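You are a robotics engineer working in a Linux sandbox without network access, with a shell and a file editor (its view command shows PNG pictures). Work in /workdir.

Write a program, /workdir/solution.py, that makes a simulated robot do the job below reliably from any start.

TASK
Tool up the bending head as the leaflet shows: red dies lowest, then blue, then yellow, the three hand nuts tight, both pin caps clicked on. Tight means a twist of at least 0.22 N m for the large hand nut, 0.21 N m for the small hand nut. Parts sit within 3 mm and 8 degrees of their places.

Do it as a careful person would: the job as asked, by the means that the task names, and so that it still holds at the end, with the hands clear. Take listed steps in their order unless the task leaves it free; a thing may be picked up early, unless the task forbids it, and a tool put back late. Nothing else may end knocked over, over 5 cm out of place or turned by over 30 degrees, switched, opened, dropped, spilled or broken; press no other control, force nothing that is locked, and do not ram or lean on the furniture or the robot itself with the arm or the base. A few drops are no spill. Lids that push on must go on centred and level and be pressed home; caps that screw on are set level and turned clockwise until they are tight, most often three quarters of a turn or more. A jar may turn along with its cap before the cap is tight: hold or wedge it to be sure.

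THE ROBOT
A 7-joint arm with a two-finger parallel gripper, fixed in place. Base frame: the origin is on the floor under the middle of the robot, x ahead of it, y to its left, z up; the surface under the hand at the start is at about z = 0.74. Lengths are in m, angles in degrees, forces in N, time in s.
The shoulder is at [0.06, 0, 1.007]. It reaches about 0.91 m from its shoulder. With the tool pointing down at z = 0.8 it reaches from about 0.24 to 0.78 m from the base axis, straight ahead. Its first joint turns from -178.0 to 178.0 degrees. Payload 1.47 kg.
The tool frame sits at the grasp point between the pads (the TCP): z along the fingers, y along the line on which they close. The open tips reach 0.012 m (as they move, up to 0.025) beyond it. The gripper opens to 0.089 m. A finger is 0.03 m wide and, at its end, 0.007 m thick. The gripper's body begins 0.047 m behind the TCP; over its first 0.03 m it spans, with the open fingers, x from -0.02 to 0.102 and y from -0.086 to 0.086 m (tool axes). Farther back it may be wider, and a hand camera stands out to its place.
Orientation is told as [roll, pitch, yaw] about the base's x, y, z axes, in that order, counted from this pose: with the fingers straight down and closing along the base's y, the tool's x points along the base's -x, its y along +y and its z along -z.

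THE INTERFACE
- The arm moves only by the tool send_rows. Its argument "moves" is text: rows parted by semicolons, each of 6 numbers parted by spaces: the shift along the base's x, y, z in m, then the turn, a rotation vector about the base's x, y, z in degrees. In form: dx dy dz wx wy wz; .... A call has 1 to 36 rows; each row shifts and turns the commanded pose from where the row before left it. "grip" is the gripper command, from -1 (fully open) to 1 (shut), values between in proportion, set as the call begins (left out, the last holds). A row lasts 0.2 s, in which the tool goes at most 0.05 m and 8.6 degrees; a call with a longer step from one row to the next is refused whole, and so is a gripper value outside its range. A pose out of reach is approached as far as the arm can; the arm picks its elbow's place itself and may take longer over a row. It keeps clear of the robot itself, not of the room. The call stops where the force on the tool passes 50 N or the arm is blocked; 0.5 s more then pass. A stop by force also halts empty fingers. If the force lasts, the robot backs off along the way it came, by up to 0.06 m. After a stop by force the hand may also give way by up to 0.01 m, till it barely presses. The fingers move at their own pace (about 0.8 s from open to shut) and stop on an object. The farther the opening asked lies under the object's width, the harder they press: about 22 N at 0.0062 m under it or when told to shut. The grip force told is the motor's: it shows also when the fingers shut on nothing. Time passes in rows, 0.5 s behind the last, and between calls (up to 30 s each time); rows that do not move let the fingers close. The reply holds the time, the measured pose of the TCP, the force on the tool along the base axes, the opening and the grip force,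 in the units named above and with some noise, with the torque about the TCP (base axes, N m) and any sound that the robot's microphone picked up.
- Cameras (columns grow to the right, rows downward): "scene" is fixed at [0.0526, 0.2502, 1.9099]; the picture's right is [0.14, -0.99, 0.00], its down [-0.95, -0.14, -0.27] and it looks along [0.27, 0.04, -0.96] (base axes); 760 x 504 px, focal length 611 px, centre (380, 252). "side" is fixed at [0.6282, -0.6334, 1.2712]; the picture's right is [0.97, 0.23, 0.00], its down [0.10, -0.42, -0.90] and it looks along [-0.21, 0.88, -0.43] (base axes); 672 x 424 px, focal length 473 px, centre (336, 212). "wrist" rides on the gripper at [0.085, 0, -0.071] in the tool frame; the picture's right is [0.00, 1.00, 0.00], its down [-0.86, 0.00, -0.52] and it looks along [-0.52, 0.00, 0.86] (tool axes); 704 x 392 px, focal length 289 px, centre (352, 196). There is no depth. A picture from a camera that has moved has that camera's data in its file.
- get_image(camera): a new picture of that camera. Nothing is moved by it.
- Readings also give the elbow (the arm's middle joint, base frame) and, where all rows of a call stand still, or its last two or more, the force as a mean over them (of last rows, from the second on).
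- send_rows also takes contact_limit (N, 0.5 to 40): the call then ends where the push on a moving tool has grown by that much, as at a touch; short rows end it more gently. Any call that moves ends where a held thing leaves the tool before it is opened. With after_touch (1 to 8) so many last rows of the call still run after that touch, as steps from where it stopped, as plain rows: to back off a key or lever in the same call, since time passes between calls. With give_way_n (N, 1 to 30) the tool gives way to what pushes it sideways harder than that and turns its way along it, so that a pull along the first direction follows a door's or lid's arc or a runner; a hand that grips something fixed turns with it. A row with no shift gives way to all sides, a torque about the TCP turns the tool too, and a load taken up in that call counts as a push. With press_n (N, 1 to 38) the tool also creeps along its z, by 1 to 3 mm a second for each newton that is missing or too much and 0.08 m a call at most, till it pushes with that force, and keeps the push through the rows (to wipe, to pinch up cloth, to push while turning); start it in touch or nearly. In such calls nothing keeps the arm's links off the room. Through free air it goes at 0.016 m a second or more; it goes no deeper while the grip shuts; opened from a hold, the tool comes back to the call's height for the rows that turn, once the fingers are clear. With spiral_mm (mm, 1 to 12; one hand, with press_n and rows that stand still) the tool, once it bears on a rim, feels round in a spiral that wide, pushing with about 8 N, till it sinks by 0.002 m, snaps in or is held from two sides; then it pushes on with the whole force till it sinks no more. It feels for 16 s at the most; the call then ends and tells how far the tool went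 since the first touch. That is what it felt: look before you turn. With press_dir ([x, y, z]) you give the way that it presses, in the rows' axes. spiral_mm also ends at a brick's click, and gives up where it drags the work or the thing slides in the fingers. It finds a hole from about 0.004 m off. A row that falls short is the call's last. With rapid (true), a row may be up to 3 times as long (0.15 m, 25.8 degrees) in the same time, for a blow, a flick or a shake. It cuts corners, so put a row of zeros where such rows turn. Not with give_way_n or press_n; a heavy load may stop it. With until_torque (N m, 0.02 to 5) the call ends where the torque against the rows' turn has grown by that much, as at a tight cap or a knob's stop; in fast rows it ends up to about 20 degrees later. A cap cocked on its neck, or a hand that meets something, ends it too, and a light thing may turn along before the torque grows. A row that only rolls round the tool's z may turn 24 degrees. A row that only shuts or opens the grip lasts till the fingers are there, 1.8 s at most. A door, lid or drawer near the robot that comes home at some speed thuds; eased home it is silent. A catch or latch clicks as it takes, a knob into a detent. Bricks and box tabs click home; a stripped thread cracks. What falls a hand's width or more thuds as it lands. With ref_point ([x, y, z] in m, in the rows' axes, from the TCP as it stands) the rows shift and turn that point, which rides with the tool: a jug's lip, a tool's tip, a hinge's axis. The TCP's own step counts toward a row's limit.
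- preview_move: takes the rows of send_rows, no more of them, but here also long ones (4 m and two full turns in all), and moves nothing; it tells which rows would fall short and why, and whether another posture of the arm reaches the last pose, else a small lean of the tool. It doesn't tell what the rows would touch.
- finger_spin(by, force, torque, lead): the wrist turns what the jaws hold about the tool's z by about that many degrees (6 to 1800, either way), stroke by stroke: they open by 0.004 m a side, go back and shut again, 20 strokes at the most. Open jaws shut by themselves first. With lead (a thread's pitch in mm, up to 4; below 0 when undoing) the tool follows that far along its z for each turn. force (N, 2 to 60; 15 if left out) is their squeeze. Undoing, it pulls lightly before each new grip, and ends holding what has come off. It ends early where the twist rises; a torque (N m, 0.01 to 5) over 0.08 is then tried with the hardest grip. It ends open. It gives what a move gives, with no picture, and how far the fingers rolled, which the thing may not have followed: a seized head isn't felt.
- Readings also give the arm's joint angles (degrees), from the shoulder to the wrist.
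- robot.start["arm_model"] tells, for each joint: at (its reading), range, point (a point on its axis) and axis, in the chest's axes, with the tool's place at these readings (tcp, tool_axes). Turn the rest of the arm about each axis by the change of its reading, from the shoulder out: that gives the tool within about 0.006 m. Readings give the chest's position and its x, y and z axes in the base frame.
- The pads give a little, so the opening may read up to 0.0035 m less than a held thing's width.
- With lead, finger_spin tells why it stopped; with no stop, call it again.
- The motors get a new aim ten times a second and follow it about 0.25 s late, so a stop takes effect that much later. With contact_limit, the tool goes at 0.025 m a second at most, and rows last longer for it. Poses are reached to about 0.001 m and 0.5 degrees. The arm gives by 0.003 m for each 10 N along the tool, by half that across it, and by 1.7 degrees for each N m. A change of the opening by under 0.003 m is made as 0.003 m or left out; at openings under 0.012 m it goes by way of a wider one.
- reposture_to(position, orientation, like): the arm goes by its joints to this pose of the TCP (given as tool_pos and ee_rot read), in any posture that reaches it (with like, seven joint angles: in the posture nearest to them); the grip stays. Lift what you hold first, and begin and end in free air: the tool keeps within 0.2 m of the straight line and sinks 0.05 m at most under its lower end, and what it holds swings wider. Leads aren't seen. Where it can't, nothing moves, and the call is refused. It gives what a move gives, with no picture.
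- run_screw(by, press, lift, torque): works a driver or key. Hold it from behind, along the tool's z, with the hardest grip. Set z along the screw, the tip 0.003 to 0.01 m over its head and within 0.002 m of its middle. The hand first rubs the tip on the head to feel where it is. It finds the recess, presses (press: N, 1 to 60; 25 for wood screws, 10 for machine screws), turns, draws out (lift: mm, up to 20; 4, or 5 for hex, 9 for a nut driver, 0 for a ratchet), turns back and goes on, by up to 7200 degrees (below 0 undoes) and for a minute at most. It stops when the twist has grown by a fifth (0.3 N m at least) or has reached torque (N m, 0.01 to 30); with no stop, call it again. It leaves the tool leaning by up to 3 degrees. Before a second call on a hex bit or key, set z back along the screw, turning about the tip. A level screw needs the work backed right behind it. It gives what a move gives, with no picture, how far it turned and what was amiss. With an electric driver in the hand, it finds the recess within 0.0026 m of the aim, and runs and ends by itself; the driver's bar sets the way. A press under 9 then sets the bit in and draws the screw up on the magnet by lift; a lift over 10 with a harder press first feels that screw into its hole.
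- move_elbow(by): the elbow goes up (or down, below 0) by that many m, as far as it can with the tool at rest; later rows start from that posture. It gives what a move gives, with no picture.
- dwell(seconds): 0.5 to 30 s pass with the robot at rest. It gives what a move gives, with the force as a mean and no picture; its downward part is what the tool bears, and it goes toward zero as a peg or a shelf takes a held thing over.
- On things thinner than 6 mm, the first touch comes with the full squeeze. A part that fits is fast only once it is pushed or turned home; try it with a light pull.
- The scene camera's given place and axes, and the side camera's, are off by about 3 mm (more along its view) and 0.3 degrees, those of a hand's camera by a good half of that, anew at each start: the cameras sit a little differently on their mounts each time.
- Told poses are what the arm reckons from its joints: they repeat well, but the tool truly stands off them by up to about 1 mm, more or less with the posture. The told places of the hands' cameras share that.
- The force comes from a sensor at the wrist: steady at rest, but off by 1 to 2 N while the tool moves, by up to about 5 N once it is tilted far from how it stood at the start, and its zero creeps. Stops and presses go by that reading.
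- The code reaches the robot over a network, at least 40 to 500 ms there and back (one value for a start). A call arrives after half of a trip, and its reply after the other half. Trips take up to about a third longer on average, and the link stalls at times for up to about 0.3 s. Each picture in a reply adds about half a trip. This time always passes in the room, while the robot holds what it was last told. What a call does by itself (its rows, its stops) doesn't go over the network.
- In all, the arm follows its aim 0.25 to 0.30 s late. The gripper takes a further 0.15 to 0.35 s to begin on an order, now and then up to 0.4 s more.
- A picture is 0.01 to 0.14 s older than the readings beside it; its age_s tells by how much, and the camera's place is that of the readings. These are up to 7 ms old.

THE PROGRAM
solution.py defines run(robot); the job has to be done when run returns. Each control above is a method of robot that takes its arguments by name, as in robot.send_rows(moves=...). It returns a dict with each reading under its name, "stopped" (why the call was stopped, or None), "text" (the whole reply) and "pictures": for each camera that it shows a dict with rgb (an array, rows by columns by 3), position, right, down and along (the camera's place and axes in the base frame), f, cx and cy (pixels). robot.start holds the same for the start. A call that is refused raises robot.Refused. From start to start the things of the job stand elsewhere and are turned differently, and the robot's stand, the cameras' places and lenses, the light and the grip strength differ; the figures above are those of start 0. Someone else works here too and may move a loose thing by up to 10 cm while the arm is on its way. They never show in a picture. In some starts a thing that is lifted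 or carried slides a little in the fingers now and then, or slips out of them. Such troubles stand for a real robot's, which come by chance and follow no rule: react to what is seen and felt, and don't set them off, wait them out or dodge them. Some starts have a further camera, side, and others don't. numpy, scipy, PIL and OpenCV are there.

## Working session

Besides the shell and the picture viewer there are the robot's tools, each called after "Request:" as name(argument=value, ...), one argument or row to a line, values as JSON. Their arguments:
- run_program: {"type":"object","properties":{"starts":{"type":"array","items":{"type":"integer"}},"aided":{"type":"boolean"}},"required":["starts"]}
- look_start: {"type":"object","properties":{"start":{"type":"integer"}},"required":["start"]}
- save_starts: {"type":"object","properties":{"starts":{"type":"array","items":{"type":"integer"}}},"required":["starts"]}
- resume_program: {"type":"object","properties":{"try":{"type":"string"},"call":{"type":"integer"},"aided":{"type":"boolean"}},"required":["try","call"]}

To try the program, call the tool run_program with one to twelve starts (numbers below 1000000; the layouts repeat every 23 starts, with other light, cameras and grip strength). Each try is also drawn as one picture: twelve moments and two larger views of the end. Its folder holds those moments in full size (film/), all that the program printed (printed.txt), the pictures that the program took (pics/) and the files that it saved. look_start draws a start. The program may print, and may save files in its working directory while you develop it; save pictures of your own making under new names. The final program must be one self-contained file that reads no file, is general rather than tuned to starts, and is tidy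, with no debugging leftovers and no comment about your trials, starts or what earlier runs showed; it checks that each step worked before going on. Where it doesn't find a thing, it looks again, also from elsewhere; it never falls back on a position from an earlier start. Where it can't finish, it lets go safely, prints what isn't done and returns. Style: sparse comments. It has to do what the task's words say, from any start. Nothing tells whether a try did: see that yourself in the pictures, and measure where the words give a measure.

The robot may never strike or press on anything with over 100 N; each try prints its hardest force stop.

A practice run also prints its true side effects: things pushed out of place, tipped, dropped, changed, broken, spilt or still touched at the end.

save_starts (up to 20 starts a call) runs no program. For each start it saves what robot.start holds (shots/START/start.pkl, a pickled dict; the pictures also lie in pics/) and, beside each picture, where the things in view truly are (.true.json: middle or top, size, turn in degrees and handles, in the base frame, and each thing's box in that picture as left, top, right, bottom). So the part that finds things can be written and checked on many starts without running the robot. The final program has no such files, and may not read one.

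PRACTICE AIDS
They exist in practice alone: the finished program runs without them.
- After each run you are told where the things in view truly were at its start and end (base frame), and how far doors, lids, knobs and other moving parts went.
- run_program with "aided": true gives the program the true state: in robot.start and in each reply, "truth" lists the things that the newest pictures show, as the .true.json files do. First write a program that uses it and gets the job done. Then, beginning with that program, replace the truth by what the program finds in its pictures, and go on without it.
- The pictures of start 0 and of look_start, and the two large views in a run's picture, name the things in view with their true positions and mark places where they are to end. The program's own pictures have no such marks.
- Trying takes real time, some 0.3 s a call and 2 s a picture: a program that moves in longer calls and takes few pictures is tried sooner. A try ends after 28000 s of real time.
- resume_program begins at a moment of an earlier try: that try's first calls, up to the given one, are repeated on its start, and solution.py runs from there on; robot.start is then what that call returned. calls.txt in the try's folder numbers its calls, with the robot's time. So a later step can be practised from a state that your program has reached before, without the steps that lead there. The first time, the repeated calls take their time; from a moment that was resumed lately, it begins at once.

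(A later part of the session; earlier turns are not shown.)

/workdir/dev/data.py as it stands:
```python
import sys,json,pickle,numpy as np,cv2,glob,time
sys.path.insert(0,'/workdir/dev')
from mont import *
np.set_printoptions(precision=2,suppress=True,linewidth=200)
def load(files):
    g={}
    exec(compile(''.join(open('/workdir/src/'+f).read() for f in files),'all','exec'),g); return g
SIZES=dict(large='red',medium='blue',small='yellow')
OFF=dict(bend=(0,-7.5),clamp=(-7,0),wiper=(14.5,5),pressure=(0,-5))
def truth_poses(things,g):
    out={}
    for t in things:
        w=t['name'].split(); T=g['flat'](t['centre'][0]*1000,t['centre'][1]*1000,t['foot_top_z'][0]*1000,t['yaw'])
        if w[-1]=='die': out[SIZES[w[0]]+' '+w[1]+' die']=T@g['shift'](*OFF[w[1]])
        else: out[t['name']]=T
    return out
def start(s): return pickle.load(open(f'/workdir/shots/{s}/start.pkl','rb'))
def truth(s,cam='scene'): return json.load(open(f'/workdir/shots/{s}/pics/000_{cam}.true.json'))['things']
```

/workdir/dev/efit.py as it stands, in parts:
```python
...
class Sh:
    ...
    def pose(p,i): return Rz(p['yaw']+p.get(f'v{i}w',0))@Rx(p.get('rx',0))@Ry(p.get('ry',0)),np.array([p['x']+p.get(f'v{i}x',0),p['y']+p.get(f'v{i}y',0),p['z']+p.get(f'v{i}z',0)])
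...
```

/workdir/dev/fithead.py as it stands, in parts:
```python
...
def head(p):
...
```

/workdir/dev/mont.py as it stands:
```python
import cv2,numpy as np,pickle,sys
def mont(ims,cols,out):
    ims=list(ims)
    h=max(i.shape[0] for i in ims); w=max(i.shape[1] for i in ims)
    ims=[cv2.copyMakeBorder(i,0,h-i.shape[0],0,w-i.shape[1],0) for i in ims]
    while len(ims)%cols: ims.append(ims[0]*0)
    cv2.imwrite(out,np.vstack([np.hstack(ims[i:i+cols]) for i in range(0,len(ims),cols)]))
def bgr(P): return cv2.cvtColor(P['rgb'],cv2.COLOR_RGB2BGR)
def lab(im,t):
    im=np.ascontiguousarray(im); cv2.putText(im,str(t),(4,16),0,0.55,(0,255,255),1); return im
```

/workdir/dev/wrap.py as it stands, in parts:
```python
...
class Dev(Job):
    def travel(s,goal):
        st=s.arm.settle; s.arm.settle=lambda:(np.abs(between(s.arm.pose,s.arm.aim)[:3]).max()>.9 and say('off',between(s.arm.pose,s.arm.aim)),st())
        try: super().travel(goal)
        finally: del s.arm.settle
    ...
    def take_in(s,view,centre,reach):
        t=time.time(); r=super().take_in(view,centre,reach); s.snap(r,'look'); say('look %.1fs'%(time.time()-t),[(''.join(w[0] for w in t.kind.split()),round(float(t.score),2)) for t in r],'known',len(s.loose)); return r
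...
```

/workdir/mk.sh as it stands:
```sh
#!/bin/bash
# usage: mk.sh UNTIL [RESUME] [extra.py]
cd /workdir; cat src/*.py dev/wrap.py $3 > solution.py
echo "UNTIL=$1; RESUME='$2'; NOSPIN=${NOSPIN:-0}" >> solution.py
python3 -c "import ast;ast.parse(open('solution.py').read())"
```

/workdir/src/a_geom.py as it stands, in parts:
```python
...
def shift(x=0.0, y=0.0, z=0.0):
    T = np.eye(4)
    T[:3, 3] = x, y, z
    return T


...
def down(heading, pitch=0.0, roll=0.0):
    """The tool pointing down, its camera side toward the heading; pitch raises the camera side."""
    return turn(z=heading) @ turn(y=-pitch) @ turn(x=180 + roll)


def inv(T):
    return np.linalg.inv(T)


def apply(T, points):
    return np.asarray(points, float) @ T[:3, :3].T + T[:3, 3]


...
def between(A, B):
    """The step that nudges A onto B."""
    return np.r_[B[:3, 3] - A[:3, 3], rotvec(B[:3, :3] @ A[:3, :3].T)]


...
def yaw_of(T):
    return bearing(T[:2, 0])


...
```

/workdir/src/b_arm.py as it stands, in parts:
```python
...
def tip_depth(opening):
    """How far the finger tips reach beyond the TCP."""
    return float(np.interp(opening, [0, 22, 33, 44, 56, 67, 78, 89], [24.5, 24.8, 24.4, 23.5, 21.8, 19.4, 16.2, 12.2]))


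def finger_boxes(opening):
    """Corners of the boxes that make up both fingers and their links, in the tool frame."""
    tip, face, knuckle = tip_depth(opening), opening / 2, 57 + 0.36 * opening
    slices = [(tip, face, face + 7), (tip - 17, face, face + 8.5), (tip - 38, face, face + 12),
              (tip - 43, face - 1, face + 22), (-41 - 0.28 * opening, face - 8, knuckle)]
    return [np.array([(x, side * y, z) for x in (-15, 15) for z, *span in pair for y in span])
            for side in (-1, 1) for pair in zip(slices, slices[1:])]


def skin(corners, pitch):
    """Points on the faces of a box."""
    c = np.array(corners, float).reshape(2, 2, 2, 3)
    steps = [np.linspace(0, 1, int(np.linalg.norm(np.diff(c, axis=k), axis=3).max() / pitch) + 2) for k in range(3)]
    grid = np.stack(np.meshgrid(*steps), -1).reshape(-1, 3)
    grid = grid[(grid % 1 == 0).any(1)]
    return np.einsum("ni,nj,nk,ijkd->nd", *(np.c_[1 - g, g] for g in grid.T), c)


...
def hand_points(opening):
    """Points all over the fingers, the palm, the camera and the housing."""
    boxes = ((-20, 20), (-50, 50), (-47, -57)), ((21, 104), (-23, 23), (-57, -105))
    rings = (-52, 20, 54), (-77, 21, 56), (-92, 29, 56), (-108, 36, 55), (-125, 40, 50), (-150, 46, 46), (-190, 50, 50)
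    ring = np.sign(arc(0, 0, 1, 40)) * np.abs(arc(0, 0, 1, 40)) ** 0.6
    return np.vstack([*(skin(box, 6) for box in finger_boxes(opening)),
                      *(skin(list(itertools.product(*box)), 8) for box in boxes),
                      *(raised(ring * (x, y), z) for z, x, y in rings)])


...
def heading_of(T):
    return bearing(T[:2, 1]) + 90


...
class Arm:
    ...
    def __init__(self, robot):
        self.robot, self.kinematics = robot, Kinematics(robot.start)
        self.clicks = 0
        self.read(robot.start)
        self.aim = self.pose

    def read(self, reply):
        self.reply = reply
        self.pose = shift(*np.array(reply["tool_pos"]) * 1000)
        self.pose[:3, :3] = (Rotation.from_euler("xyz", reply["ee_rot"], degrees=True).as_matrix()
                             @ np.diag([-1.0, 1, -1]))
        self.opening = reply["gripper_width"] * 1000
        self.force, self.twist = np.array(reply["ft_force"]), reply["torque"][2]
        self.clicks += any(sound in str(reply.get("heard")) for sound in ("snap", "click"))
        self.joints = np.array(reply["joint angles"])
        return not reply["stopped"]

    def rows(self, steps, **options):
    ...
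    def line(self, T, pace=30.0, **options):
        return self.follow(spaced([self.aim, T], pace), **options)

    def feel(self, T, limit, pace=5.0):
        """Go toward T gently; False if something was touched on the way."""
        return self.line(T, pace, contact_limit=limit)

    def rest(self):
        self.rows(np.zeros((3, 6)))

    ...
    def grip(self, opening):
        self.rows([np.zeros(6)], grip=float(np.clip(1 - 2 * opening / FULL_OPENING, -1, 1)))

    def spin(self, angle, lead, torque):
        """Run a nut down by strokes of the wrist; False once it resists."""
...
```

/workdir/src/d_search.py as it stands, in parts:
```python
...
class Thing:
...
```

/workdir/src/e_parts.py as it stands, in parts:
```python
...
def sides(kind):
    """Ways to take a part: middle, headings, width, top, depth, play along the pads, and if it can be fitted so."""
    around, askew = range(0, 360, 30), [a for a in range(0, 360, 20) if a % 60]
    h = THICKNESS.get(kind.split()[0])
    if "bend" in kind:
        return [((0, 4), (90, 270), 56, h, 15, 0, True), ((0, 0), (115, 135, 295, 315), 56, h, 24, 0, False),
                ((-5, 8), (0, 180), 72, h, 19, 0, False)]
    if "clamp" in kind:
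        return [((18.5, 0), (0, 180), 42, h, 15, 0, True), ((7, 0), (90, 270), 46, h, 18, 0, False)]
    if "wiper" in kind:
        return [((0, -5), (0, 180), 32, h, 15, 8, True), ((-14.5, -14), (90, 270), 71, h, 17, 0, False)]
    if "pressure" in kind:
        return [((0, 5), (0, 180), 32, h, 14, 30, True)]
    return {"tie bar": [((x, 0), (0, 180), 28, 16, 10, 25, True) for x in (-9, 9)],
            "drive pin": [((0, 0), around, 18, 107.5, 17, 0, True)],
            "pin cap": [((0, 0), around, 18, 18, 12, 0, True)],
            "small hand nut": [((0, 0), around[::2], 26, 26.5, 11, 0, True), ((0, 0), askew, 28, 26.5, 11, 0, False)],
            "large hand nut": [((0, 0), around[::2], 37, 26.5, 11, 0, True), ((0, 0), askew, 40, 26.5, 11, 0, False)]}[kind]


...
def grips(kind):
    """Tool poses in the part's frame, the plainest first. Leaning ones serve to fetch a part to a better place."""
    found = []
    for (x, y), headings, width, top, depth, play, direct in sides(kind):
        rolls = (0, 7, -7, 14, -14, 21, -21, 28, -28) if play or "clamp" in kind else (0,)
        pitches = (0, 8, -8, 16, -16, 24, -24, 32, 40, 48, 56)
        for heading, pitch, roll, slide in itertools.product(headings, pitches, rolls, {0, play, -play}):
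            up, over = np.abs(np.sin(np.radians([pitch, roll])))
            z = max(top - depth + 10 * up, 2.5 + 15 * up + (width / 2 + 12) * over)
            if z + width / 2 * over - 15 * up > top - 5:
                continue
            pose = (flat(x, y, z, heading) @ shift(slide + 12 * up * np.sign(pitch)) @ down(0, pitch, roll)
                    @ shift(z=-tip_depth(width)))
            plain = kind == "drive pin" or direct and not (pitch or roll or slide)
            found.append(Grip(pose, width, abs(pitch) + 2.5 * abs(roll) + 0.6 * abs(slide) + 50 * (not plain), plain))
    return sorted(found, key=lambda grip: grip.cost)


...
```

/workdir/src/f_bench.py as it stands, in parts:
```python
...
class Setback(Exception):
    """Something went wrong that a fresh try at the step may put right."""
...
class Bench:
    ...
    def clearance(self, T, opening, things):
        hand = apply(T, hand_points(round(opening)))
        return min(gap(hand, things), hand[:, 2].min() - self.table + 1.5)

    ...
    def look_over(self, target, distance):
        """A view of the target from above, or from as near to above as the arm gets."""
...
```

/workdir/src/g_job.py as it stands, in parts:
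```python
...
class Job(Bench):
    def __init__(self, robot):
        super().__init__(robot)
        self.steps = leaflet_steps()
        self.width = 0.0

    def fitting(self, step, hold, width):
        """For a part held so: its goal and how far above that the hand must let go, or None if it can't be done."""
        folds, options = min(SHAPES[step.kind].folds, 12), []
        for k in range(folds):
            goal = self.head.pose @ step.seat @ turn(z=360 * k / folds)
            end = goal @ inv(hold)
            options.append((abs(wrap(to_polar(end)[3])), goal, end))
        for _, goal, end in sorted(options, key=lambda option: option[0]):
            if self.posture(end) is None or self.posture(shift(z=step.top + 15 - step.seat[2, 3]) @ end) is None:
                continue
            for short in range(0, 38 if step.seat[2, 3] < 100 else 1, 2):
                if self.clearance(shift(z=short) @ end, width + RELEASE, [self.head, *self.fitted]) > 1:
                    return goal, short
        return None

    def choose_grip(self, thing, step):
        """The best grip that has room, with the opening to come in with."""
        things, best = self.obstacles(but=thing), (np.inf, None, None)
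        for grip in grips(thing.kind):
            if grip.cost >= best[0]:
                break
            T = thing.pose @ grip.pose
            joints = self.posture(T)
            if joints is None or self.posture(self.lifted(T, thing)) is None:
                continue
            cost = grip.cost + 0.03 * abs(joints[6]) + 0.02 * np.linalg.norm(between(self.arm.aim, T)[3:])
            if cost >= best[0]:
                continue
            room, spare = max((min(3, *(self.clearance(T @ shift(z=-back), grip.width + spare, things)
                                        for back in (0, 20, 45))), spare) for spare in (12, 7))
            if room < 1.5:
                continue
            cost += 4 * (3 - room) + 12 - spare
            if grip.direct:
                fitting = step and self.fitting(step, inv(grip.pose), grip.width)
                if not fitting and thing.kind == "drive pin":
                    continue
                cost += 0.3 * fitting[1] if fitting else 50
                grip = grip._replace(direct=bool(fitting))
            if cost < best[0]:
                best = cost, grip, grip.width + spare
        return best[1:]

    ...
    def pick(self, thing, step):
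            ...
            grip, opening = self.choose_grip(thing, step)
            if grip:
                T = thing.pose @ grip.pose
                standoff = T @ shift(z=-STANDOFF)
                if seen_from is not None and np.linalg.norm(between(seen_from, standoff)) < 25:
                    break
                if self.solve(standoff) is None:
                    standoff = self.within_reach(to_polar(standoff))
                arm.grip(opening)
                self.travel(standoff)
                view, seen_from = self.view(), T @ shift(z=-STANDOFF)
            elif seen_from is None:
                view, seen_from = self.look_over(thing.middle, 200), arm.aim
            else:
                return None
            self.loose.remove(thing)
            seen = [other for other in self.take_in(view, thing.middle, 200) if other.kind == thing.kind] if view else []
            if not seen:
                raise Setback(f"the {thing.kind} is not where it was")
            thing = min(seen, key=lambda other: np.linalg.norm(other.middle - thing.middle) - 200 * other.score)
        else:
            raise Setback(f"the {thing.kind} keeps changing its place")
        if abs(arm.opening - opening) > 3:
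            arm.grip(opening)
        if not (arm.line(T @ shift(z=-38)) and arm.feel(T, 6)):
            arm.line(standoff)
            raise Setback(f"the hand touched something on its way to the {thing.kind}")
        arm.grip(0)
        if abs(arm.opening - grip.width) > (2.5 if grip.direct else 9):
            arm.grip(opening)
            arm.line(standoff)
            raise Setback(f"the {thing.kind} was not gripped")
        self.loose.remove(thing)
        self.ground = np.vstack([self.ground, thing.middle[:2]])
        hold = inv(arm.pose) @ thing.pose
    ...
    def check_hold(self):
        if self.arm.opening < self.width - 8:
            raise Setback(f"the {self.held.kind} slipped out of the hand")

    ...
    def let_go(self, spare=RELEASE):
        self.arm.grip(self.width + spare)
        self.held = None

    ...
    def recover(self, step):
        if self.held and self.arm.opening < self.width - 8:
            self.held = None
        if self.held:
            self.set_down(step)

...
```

```bash
cd /workdir && grep -n -B6 -A2 "left the tool\|RECOVER" runs/016_start4/log.txt | grep -v "# look\|get_image" | sed 's/q \[[^]]*\]//' | cut -c1-250 | head -90; cat tmp/x1.py
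```

```text
7-36 85.5 line 2  [-122.6  122.2   75.4] F [0.1, -0.2, 0.1] M [0.03, 0.0, 0.0] w 67.9 0.0  
8-37 87.9 line 8 {'contact_limit': 6.0} [-122.2  121.6   36. ] F [0.2, 0.0, 0.2] M [0.0, 0.02, 0.0] w 67.9 0.1  
9-38 89.9 pick 1 {'grip': 1.0} [-122.4  121.6   36.3] F [-0.5, 0.1, 0.9] M [0.03, 0.05, -0.03] w 55.7 21.2  
10-39 91.2 line 2  [-122.9  120.8   49. ] F [0.0, 0.1, -5.1] M [-0.02, 0.04, 0.0] w 55.7 21.6  
11:40 93.2 travel 6  [-122.3  121.8  111.3] F [0.0, -0.2, 0.0] M [0.03, 0.0, 0.0] w 31.6 2.2  ['stopped in row 6: the held thing left the tool; the commanded pose is now the measured one']
12:   # LOST the move was stopped: stopped in row 6: the held thing left the tool; the commanded pose is now the measured one
13-41 94.8 extra 1 {'grip': -0.35} [-122.4  121.8  111.4] F [0.1, -0.1, 0.4] M [0.01, 0.01, 0.0] w 60.0 0.1  
14-   # VARIANT red bend die 90 28.5
--
134-115 282.2 line 2  [-278.    69.7   62.1] F [0.0, -0.5, 0.0] M [0.07, 0.0, 0.0] w 84.1 0.0  
135-116 284.6 line 8 {'contact_limit': 6.0} [-278.7   70.    24. ] F [0.1, -0.6, 0.0] M [0.08, 0.0, 0.0] w 84.1 0.0  
136-117 286.7 pick 1 {'grip': 1.0} [-278.6   69.9   23.9] F [-0.7, -0.9, 0.2] M [0.12, -0.14, 0.0] w 71.6 21.9  
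137-118 287.9 line 2  [-278.1   70.4   41.2] F [-2.2, -0.9, 5.8] M [-0.11, 0.19, -0.03] w 68.7 4.3  
138:119 288.8 travel 6  [-278.6   69.2   46.7] F [0.0, -0.6, -0.3] M [0.09, 0.03, 0.01] w 0.0 16.6  ['stopped in row 1: the held thing left the tool; the commanded pose is now the measured one']
139:   # LOST the move was stopped: stopped in row 1: the held thing left the tool; the commanded pose is now the measured one
140-120 290.7 extra 1 {'grip': -0.35} [-278.7   69.8   46.9] F [0.1, -0.3, -0.4] M [0.04, 0.01, 0.0] w 59.7 0.0  
141-   # VARIANT yellow bend die 0 20.5
def extra(j):
    a=j.arm
    for kind in ('red bend die','yellow bend die'):
      h=THICKNESS[kind.split()[0]]
      for (x,y),heading,w,depth in [((0,4),90,56,15),((0,4),90,56,h-1.5),((-4,8),0,72,15),((-4,8),0,72,h-1.5),((0,4),90,56,h-6)]:
        def choose(thing,step):
            c=[Grip(flat(x,y,h-depth,hh)@down(0)@shift(z=-tip_depth(w)),w,0,True) for hh in (heading,heading+180)]
            return min(c,key=lambda g:abs(wrap(to_polar(thing.pose@g.pose)[3]))),w+12
        j.choose_grip=choose
        try:
            say('VARIANT',kind,heading,depth)
            j.pick(j.locate(kind),None); T=a.aim
            j.travel(shift(z=60)@T); j.travel(shift(-100,30,170)@T@turn(z=30)); j.travel(shift(z=60)@T); j.measure_hold()
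            th=Thing(kind,T@j.held.pose); th.pose=flat(*th.pose[:2,3],j.table,yaw_of(th.pose)); T=th.pose@inv(j.held.pose)
            a.line(shift(z=12)@T); a.feel(shift(z=-1)@T,4,2.5); j.let_go(10); a.line(shift(z=50)@a.aim); j.loose.append(th)
        except Setback as e:
            say('LOST',e); j.held=None; a.grip(60)
```

```bash
cd /workdir && cat > tmp/t.py <<'E'
import sys,os; sys.path.insert(0,'/workdir/dev')
from data import *
g=load(sorted(os.listdir('/workdir/src'))); globals().update(g)
for s in (1,2,3,4):
    fs=sorted(glob.glob(f'/workdir/runs/015_start{s}/state_[0-9]*.pkl'),key=lambda f:int(f.split('_')[-1][:-4]))
    for f in (fs[0],fs[-1]):
        d,a,st,n=pickle.load(open(f,'rb')); H=d['fixed'][0][2]
        print(f,n,H[:3,3].round(),yaw_of(H).round(),[(t[1],apply(inv(H),t[2][:3,3])[:2].round().tolist()) for t in d['loose']+d['fixed'][1:] if -330<apply(inv(H),t[2][:3,3])[0]<-60])
E
python3 tmp/t.py
```

```text
/workdir/runs/015_start1/state_0.pkl 32 [424. 424. 740.] -45.0 [('yellow bend die', [-135.0, 143.0]), ('red bend die', [-244.0, 59.0]), ('blue bend die', [-126.0, -181.0]), ('large hand nut', [-208.0, -74.0]), ('drive pin', [-329.0, 28.0])]
/workdir/runs/015_start1/state_19.pkl 396 [424. 424. 740.] -45.0 [('stand', [-329.0, 27.0])]
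/workdir/runs/015_start2/state_0.pkl 32 [495. 424. 740.] -45.0 [('yellow bend die', [-257.0, 97.0]), ('blue clamp die', [-287.0, -22.0]), ('red clamp die', [-261.0, -246.0]), ('pin cap', [-99.0, 117.0]), ('small hand nut', [-167.0, -18.0]), ('large hand nut', [-328.0, -133.0]), ('pin cap', [-113.0, -160.0])]
/workdir/runs/015_start2/state_14.pkl 310 [495. 424. 740.] -45.0 [('small hand nut', [-167.0, -17.0]), ('large hand nut', [-328.0, -132.0]), ('pin cap', [-99.0, 117.0])]
/workdir/runs/015_start3/state_0.pkl 32 [551.  50. 740.] -90.0 [('yellow bend die', [-253.0, -8.0]), ('blue clamp die', [-270.0, 160.0]), ('red clamp die', [-145.0, 167.0]), ('red bend die', [-168.0, -5.0]), ('yellow clamp die', [-243.0, -199.0]), ('large hand nut', [-158.0, -121.0]), ('leaflet', [-62.0, 219.0])]
/workdir/runs/015_start3/state_19.pkl 374 [551.  50. 740.] -90.0 [('leaflet', [-62.0, 219.0])]
/workdir/runs/015_start4/state_0.pkl 32 [ 600. -199.  740.] -90.0 [('blue clamp die', [-270.0, 158.0]), ('red bend die', [-125.0, 118.0]), ('yellow bend die', [-271.0, 65.0]), ('blue bend die', [-287.0, -75.0]), ('yellow clamp die', [-171.0, -124.0]), ('pin cap', [-162.0, -8.0]), ('large hand nut', [-285.0, -206.0])]
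/workdir/runs/015_start4/state_0.pkl 32 [ 600. -199.  740.] -90.0 [('blue clamp die', [-270.0, 158.0]), ('red bend die', [-125.0, 118.0]), ('yellow bend die', [-271.0, 65.0]), ('blue bend die', [-287.0, -75.0]), ('yellow clamp die', [-171.0, -124.0]), ('pin cap', [-162.0, -8.0]), ('large hand nut', [-285.0, -206.0])]
```

```bash
cd /workdir && cat > tmp/x2.py <<'E'
def extra(j):
    a=j.arm; H=j.head.pose
    for name,heading,opening,ds in (('back',180,30,(-20,-45,-60,-72,-78,-82,-86)),('side',90,63,(14,8,0,-8,-16,-24,-32,-40,-50,-60,-72,-82)),('side',90,24,(18,8,-2,-12,-22,-32,-42,-52,-62,-72))):
        a.grip(opening)
        pts=hand_points(opening)
        first=True
        for d in ds:
            low=pts[pts[:,2]>=d]
            model=-low[:,0].min() if name=='back' else low[:,1].max()
            z=120.5+d
            start=model+12 if name=='side' else 66 if d<-70 else model+12
            T=H@shift(-101.6-start,23,z)@down(heading)
            if first: j.travel(shift(z=100)@T); first=False; a.line(T)
            else: a.line(shift(z=a.aim[2,3]-T[2,3])@T); a.line(T)
            a.rest()
            done=a.feel(H@shift(-101.6-model+8,23,z)@down(heading),3,1.5)
            p=apply(inv(H),a.pose[:3,3]); F=H[:3,:3].T@a.force
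            print(name,round(a.opening),'d',d,'model %.1f'%model,'got %.1f'%(-101.6-p[0]),done,F.round(1))
            a.line(T)
        a.line(shift(z=150)@a.aim)
E
./mk.sh 0 /workdir/runs/015_start1/state_0.pkl tmp/x2.py
```

```text
(no output)
```

Request:
resume_program(
  try="015_start1",
  call=32,
)

```text
start 1: the program ran to its end; ended at 311 s after 151 calls; force stops 0; side effects: none; picture: runs/017_start1/film.png
truly, at the start (base frame, m): large bend die middle [0.299, 0.633, 0.755], turned -130.0 degrees; medium bend die middle [0.209, 0.393, 0.753], turned -15.0 degrees; small bend die middle [0.437, 0.624, 0.751], turned -69.0 degrees; large clamp die middle [0.03, 0.686, 0.755], turned 167.0 degrees; medium clamp die middle [0.123, 0.699, 0.753], turned -144.0 degrees; small clamp die middle [0.205, 0.803, 0.751], turned 47.0 degrees; large wiper die middle [0.523, 0.219, 0.755], turned 176.0 degrees; medium wiper die middle [0.318, 0.301, 0.753], turned -140.0 degrees; small wiper die middle [0.522, 0.05, 0.751], turned -61.0 degrees; large pressure die middle [0.571, 0.14, 0.755], turned -139.0 degrees; medium pressure die middle [0.601, 0.372, 0.753], turned 69.0 degrees; small pressure die middle [0.656, 0.029, 0.751], turned 132.0 degrees; drive pin middle [0.211, 0.677, 0.799], turned 54.0 degrees; tie bar middle [0.726, 0.172, 0.748], turned 175.0 degrees; small hand nut middle [0.387, 0.21, 0.754], turned -156.0 degrees; large hand nut middle [0.225, 0.519, 0.754], turned -33.0 degrees
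truly, at the end (base frame, m): large bend die middle [0.299, 0.633, 0.755], turned -130.0 degrees; medium bend die middle [0.209, 0.393, 0.753], turned -15.0 degrees; small bend die middle [0.437, 0.624, 0.751], turned -69.0 degrees; large clamp die middle [0.03, 0.686, 0.755], turned 167.0 degrees; medium clamp die middle [0.123, 0.699, 0.753], turned -144.0 degrees; small clamp die middle [0.205, 0.803, 0.751], turned 47.0 degrees; large wiper die middle [0.523, 0.219, 0.755], turned 176.0 degrees; medium wiper die middle [0.318, 0.301, 0.753], turned -140.0 degrees; small wiper die middle [0.522, 0.05, 0.751], turned -61.0 degrees; large pressure die middle [0.571, 0.14, 0.755], turned -139.0 degrees; medium pressure die middle [0.601, 0.372, 0.753], turned 69.0 degrees; small pressure die middle [0.656, 0.029, 0.751], turned 132.0 degrees; drive pin middle [0.211, 0.677, 0.799], turned 54.0 degrees; tie bar middle [0.726, 0.172, 0.748], turned 175.0 degrees; small hand nut middle [0.387, 0.21, 0.754], turned -156.0 degrees; large hand nut middle [0.225, 0.519, 0.754], turned -33.0 degrees
back 30 d -20 model 15.0 got 16.4 False [-0.4 -0.3  0. ]
back 30 d -45 model 15.0 got 16.5 False [-0.8 -0.4 -0.1]
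back 30 d -60 model 20.0 got 25.7 False [-0.8 -0.1 -0.1]
back 30 d -72 model 20.0 got 25.5 False [-0.5 -0.5 -0.3]
back 30 d -78 model 21.0 got 25.6 False [-0.8 -0.4  0. ]
back 30 d -82 model 21.0 got 55.3 False [-0.8  0.3  0. ]
back 30 d -86 model 21.0 got 55.4 False [-0.6 -0.4 -0.2]
side 63 d 14 model 39.0 got 37.6 False [-1.8 -0.3  0.5]
side 63 d 8 model 39.5 got 46.1 False [-2.   0.6 -0.4]
side 63 d 0 model 40.0 got 46.1 False [-1.1  0.  -0.6]
side 63 d -8 model 41.8 got 46.2 False [-1.4  0.1 -0.4]
side 63 d -16 model 42.6 got 46.1 False [-1.3 -0.1 -0.6]
side 63 d -24 model 53.5 got 49.7 False [-1.1 -0.9  1.6]
side 63 d -32 model 60.0 got 58.0 False [-0.4 -0.6  0.5]
side 63 d -40 model 63.3 got 65.9 False [-0.3 -0.1  0.2]
side 63 d -50 model 73.1 got 74.5 False [-0.6 -0.8  1.4]
side 63 d -60 model 79.7 got 78.7 False [-1.   0.3 -0.3]
side 63 d -72 model 79.7 got 89.4 False [ 0.8 -2.3  3.3]
side 63 d -82 model 79.7 got 91.6 False [ 0.5 -0.4  2. ]
side 24 d 18 model 19.5 got 17.8 False [-1.8 -0.2  0.1]
side 24 d 8 model 20.0 got 26.7 False [-1.1  0.  -0.3]
side 24 d -2 model 21.4 got 26.5 False [-1.  -0.4  0.2]
side 24 d -12 model 23.1 got 26.7 False [-1.1 -0.1 -0.1]
side 24 d -22 model 38.0 got 32.1 False [-0.6 -0.6  0.9]
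side 24 d -32 model 45.9 got 41.4 False [-1.  -1.4  1.3]
side 24 d -42 model 57.7 got 62.0 False [-0.1  0.   1. ]
side 24 d -52 model 65.6 got 64.0 False [-0.9  0.1 -0.3]
side 24 d -62 model 65.6 got 64.2 False [-1.1  0.2 -0.3]
side 24 d -72 model 65.6 got 64.2 False [-0.7  0.1 -0.1]
fitted 0
calls 183 real 160 s
```

```bash
cd /workdir && cat > tmp/x2.py <<'E'
def extra(j):
    a=j.arm; H=j.head.pose
    a.grip(0); first=True
    for heading,pts in ((135,((30,0),(42,0),(55,0),(70,0),(85,0),(100,0),(108,0),(114,0),(85,22),(85,30),(85,-30),(85,40),(85,50),(50,22),(50,32),(50,45),(34,34))),(90,((-35,0),(-52,0),(-62,0),(-35,-35),(-48,-48),(-35,-52),(-34,-45)))):
        first=True
        for x,y in pts:
            T=H@shift(75,55,144.6)@down(heading)@shift(-x,-y,0)
            if first: j.travel(shift(z=60)@T); first=False
            a.line(shift(z=-30)@T); a.rest()
            done=a.feel(shift(z=-86 if x<0 else -92)@T,3,3)
            p=apply(inv(H),a.pose[:3,3]); F=H[:3,:3].T@a.force
            print(x,y,'depth %.1f'%(144.6-p[2]),done,F.round(1))
            a.line(shift(z=-30)@T)
        a.line(shift(z=90)@a.aim)
E
./mk.sh 0 /workdir/runs/015_start1/state_0.pkl tmp/x2.py
```

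```text
(no output)
```

Request:
resume_program(
  try="015_start1",
  call=32,
)

```text
start 1: the program ran to its end; ended at 267 s after 101 calls; force stops 0; side effects: none; picture: runs/018_start1/film.png
truly, at the start (base frame, m): large bend die middle [0.299, 0.633, 0.755], turned -130.0 degrees; medium bend die middle [0.209, 0.393, 0.753], turned -15.0 degrees; small bend die middle [0.437, 0.624, 0.751], turned -69.0 degrees; large clamp die middle [0.03, 0.686, 0.755], turned 167.0 degrees; medium clamp die middle [0.123, 0.699, 0.753], turned -144.0 degrees; small clamp die middle [0.205, 0.803, 0.751], turned 47.0 degrees; large wiper die middle [0.523, 0.219, 0.755], turned 176.0 degrees; medium wiper die middle [0.318, 0.301, 0.753], turned -140.0 degrees; small wiper die middle [0.522, 0.05, 0.751], turned -61.0 degrees; large pressure die middle [0.571, 0.14, 0.755], turned -139.0 degrees; medium pressure die middle [0.601, 0.372, 0.753], turned 69.0 degrees; small pressure die middle [0.656, 0.029, 0.751], turned 132.0 degrees; drive pin middle [0.211, 0.677, 0.799], turned 54.0 degrees; tie bar middle [0.726, 0.172, 0.748], turned 175.0 degrees; small hand nut middle [0.387, 0.21, 0.754], turned -156.0 degrees; large hand nut middle [0.225, 0.519, 0.754], turned -33.0 degrees
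truly, at the end (base frame, m): large bend die middle [0.299, 0.633, 0.755], turned -130.0 degrees; medium bend die middle [0.209, 0.393, 0.753], turned -15.0 degrees; small bend die middle [0.437, 0.624, 0.751], turned -69.0 degrees; large clamp die middle [0.03, 0.686, 0.755], turned 167.0 degrees; medium clamp die middle [0.123, 0.699, 0.753], turned -144.0 degrees; small clamp die middle [0.205, 0.803, 0.751], turned 47.0 degrees; large wiper die middle [0.523, 0.219, 0.755], turned 176.0 degrees; medium wiper die middle [0.318, 0.301, 0.753], turned -140.0 degrees; small wiper die middle [0.522, 0.05, 0.751], turned -61.0 degrees; large pressure die middle [0.571, 0.14, 0.755], turned -139.0 degrees; medium pressure die middle [0.601, 0.372, 0.753], turned 69.0 degrees; small pressure die middle [0.656, 0.029, 0.751], turned 132.0 degrees; drive pin middle [0.211, 0.677, 0.799], turned 54.0 degrees; tie bar middle [0.726, 0.172, 0.748], turned 175.0 degrees; small hand nut middle [0.387, 0.21, 0.754], turned -156.0 degrees; large hand nut middle [0.225, 0.519, 0.754], turned -33.0 degrees
30 0 depth 46.6 False [ 0.1 -1.1  0.9]
42 0 depth 55.5 False [1.1 0.9 0.5]
55 0 depth 80.1 False [ 0.3 -0.   0.6]
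70 0 depth 89.7 False [-1.2  1.2  0.6]
85 0 depth 70.3 False [-1.1  1.4  1.3]
100 0 depth 65.7 False [-0.2 -0.1 -0.1]
108 0 depth 79.8 False [ 0.2 -0.6  0. ]
114 0 depth 93.1 True [-0.3 -0.1 -0.1]
85 22 depth 93.4 True [-0.2 -0.2  0. ]
85 30 depth 80.2 False [ 0.1 -0.5  0.8]
85 -30 depth 93.0 True [-0.1 -0.6 -0.2]
85 40 depth 80.1 False [-0.2 -0.2  0.3]
85 50 depth 46.5 False [-0.1 -0.2  0.8]
50 22 depth 63.7 False [ 0.3 -0.3  0.8]
50 32 depth 50.3 False [ 1.1 -0.6 -0.1]
50 45 depth 28.4 False [ 0.6  0.6 -0.5]
34 34 depth 41.9 False [ 0.8 -0.1  0.4]
-35 0 depth 81.8 False [0.1 0.2 0.1]
-52 0 depth 81.3 False [-0.2 -0.5  0.4]
-62 0 depth 85.7 True [-0.5 -0.2 -0.2]
-35 -35 depth 84.1 True [-0.  -0.4  0.1]
-48 -48 depth 83.1 True [ 0.1 -0.1  0.2]
-35 -52 depth 82.7 True [-0.1 -0.1  0.1]
-34 -45 depth 82.1 True [-0.  -0.4  0.2]
fitted 0
calls 133 real 140 s
```

```bash
cd /workdir && python3 - <<'E'
import re
p='src/b_arm.py'; s=open(p).read()
a=s.index('def finger_boxes'); b=s.index('def skin')
s=s[:a]+'''def finger_boxes(opening, bulge=15.0):
    """Corners of the boxes that make up both fingers and their links, in the tool frame."""
    tip, face, knuckle = tip_depth(opening), opening / 2, 57 + 0.36 * opening
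    slices = [(tip, face, face + 7), (tip - 7, face, face + 7), (tip - 7.5, face, face + bulge),
              (tip - 41, face, face + 16), (-38 - 0.28 * opening, face - 8, knuckle)]
    return [np.array([(x, side * y, z) for x in (-16, 16) for z, *span in pair for y in span])
            for side in (-1, 1) for pair in zip(slices, slices[1:])]


'''+s[b:]
a=s.index('    boxes = ((-20, 20)'); b=s.index('    ring = ')
s=s[:a]+'''    boxes = (((-25.5, 30), (-50, 50), (-46.5, -60)), ((30, 48), (-23, 23), (-52, -80)),
             ((48, 105), (-21, 21), (-64, -105)), ((-56, -20), (-31, 31), (-80, -120)))
    rings = (-66, 25.5, 55), (-80, 26, 56), (-92, 32, 56), (-108, 38, 55), (-125, 42, 50), (-150, 46, 46), (-190, 50, 50)
'''+s[b:]
open(p,'w').write(s)
p='src/c_vision.py'; s=open(p).read()
s=s.replace('finger_boxes(opening):','finger_boxes(opening, 7):'); open(p,'w').write(s)
E
cat > tmp/t.py <<'E'
import sys,os; sys.path.insert(0,'/workdir/dev')
from data import *
g=load(sorted(os.listdir('/workdir/src'))); globals().update(g)
st=start(0); j=Job(type('R',(),dict(start=st))); d,a,_,n=pickle.load(open('/workdir/runs/015_start1/state_0.pkl','rb'))
j.head=Thing('head',d['fixed'][0][2]); j.fixed=[j.head]; j.table=j.head.pose[2,3]
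for step in j.steps:
    out=[]
    for gr in grips(step.kind):
        if gr.direct and gr.cost==0:
            f=j.fitting(step,inv(gr.pose),gr.width)
            out.append((round(heading_of(gr.pose)),f and f[1], f and round(j.clearance(shift(z=f[1])@f[0]@gr.pose,gr.width+6,[j.head,*j.fitted]),1)))
    print(step.kind,out[:4])
    j.fitted.append(Thing(step.kind,j.head.pose@step.seat))
E
python3 tmp/t.py; grep -h "# lower" runs/015_start1/log.txt runs/015_start3/log.txt | cut -c1-100
```

```text
red bend die [(90, 24, np.float64(2.7)), (270, None, None)]
blue bend die [(90, 0, np.float64(4.7)), (270, None, None)]
yellow bend die [(90, 0, np.float64(8.3)), (270, None, None)]
drive pin [(0, 0, np.float64(4.0)), (30, 0, np.float64(4.0)), (60, 0, np.float64(4.0)), (90, 0, np.float64(4.0))]
red clamp die [(0, 16, np.float64(2.1)), (180, 0, np.float64(3.0))]
blue clamp die [(0, 0, np.float64(3.0)), (180, 0, np.float64(3.0))]
yellow clamp die [(0, 0, np.float64(3.0)), (180, 0, np.float64(3.0))]
red wiper die [(0, 22, np.float64(1.1)), (180, 22, np.float64(1.1))]
blue wiper die [(0, 0, np.float64(1.6)), (180, 0, np.float64(1.6))]
yellow wiper die [(0, 0, np.float64(7.4)), (180, 0, np.float64(7.4))]
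red pressure die [(0, 14, np.float64(1.4)), (180, 14, np.float64(1.4))]
blue pressure die [(0, 0, np.float64(7.0)), (180, 0, np.float64(7.0))]
yellow pressure die [(0, 0, np.float64(7.7)), (180, 0, np.float64(7.7))]
pin cap [(0, 0, np.float64(6.0)), (30, 0, np.float64(6.0)), (60, 0, np.float64(6.0)), (90, 0, np.float64(6.0))]
pin cap [(0, 0, np.float64(6.0)), (30, 0, np.float64(6.0)), (60, 0, np.float64(6.0)), (90, 0, np.float64(6.0))]
small hand nut [(0, 0, np.float64(13.7)), (60, 0, np.float64(13.7)), (120, 0, np.float64(13.7)), (180, 0, np.float64(13.7))]
tie bar [(0, None, None), (180, None, None), (0, None, None), (180, None, None)]
large hand nut [(0, 0, np.float64(12.0)), (60, 0, np.float64(12.0)), (120, 0, np.float64(12.0)), (180, 0, np.float64(12.0))]
large hand nut [(0, 0, np.float64(16.0)), (60, 0, np.float64(16.0)), (120, 0, np.float64(16.0)), (180, 0, np.float64(16.0))]
   # lower red bend die end [-0.36  4.07 75.27] short 24 True calls 1
   # lower blue bend die end [ -0.29   3.88 102.13] short 0 True calls 3
   # lower yellow bend die end [ -0.34   3.66 123.73] short 0 True calls 1
   # lower drive pin end [ -3.29  33.25 147.19] short 0 True calls 1
   # lower red clamp die end [-48.34  23.14  77.81] short 0 True calls 1
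   # lower blue clamp die end [-47.59  22.81 104.18] short 0 True calls 1
   # lower yellow clamp die end [-47.49  22.78 126.38] short 0 True calls 1
   # lower red wiper die end [ 62.62 -11.86  79.71] short 24 True calls 3
   # lower blue wiper die end [ 63.15 -11.85 105.46] short 0 True calls 1
   # lower yellow wiper die end [ 63.53 -11.76 127.12] short 0 True calls 1
   # lower red pressure die end [ 38.96 -69.7   80.59] short 22 True calls 1
   # lower blue pressure die end [ 39.59 -70.87 106.19] short 0 True calls 1
   # lower yellow pressure die end [ 39.33 -69.9  127.87] short 0 True calls 3
   # lower pin cap end [ 11.86 -75.13 148.14] short 0 True calls 3
   # lower pin cap end [ 68.11 -75.14 148.8 ] short 0 True calls 1
   # lower small hand nut end [ 63.73  -7.39 157.89] short 0 True calls 1
   # lower tie bar end [ 44.81  32.79 148.22] short 0 True calls 1
   # lower large hand nut end [ -0.42   0.12 175.46] short 0 True calls 1
   # lower large hand nut end [ 74.97  55.06 172.98] short 0 True calls 1
   # lower red bend die end [ 0.39  3.49 76.09] short 24 True calls 1
   # lower blue bend die end [  0.17   3.94 102.  ] short 0 True calls 1
   # lower yellow bend die end [ -0.05   3.44 123.65] short 0 True calls 1
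   # lower drive pin end [ -2.8   32.57 145.53] short 0 True calls 1
   # lower red clamp die end [-46.94  22.32  77.7 ] short 0 True calls 1
   # lower blue clamp die end [-47.83  22.87 103.67] short 0 True calls 1
   # lower yellow clamp die end [-46.8   22.7  125.98] short 0 True calls 1
   # lower red wiper die end [ 63.94 -12.08  78.15] short 24 True calls 1
   # lower blue wiper die end [ 63.68 -12.34 103.98] short 0 True calls 1
   # lower yellow wiper die end [ 64.86 -12.08 126.05] short 0 True calls 1
   # lower red pressure die end [ 40.59 -70.8   79.68] short 18 True calls 1
   # lower blue pressure die end [ 39.64 -70.03 106.19] short 0 True calls 1
   # lower yellow pressure die end [ 40.82 -70.33 128.52] short 0 True calls 1
   # lower pin cap end [ 12.43 -75.34 148.39] short 0 True calls 1
   # lower pin cap end [ 68.24 -75.96 147.72] short 0 True calls 1
   # lower small hand nut end [ 63.93  -7.07 157.74] short 0 True calls 1
   # lower tie bar end [ 45.52  32.59 148.24] short 0 True calls 1
   # lower large hand nut end [  0.48   0.09 171.96] short 0 True calls 1
   # lower large hand nut end [ 74.86  54.62 172.96] short 0 True calls 1
```

```bash
cd /workdir && python3 - <<'E'
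p='src/e_parts.py'; s=open(p).read()
s=s.replace("[((0, 4), (90, 270), 56, h, 15, 0, True), ((0, 0), (115, 135, 295, 315), 56, h, 24, 0, False),\n                ((-5, 8), (0, 180), 72, h, 19, 0, False)]","[((0, 4), (90, 270), 56, h, h, 0, True), ((0, 0), (115, 135, 295, 315), 56, h, h, 0, False),\n                ((-5, 8), (0, 180), 72, h, h, 0, False)]")
s=s.replace("for x in (-9, 9)]","for x in (-26, 26)]").replace("28, 16, 10, 25, True","28, 16, 11, 22, True")
s=s.replace("z = max(top - depth + 10 * up, 2.5 + 15 * up","z = max(top - depth + 10 * up, 1.5 + 16 * up")
open(p,'w').write(s)
p='src/g_job.py'; s=open(p).read()
s=s.replace("range(0, 38 if","range(0, 46 if")
s=s.replace("        self.width = 0.0\n","        self.width, self.tried = 0.0, []\n")
s=s.replace("            if cost >= best[0]:\n                continue\n            room","            cost += sum(30 for tried in self.tried if np.linalg.norm(between(tried, T)) < 12)\n            if cost >= best[0]:\n                continue\n            room")
s=s.replace("            arm.line(standoff)\n            raise Setback(f\"the hand touched","            self.tried.append(T)\n            arm.line(standoff)\n            raise Setback(f\"the hand touched")
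s=s.replace("            arm.grip(opening)\n            arm.line(standoff)\n","            self.tried.append(T)\n            arm.grip(opening)\n            arm.line(standoff)\n")
s=s.replace("""        if self.arm.opening < self.width - 8:
            raise""","""        if self.arm.lost or self.arm.opening < self.width - 8:
            raise""")
s=s.replace("""        if self.held and self.arm.opening < self.width - 8:
            self.held = None
""","""        if self.held and (self.arm.lost or self.arm.opening < self.width - 8):
            self.let_go(20)
            self.arm.line(shift(z=max(5, self.table + 120 - self.arm.aim[2, 3])) @ self.arm.aim)
            view = self.look_over(np.r_[self.arm.aim[:2, 3], self.table], 260)
            if view:
                self.take_in(view, self.arm.aim[:3, 3], 300)
""")
open(p,'w').write(s)
p='src/b_arm.py'; s=open(p).read()
s=s.replace("        self.clicks = 0\n","        self.clicks, self.lost = 0, False\n")
s=s.replace("        self.joints = np.array(reply[\"joint angles\"])\n","        self.joints = np.array(reply[\"joint angles\"])\n        self.lost |= \"left the tool\" in str(reply[\"stopped\"])\n")
s=s.replace("FULL_OPENING, -1, 1)))\n","FULL_OPENING, -1, 1)))\n        self.lost = False\n")
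open(p,'w').write(s)
E
python3 tmp/t.py | head -3;  python3 tmp/t.py | grep bar; NOSPIN=1 ./mk.sh 19 ""
```

```text
red bend die [(90, 36, np.float64(1.2)), (270, None, None)]
blue bend die [(90, 6, np.float64(1.2)), (270, None, None)]
yellow bend die [(90, 0, np.float64(3.0)), (270, None, None)]
tie bar [(0, 0, np.float64(3.0)), (180, 0, np.float64(3.0)), (0, 0, np.float64(3.0)), (180, 0, np.float64(3.0))]
```

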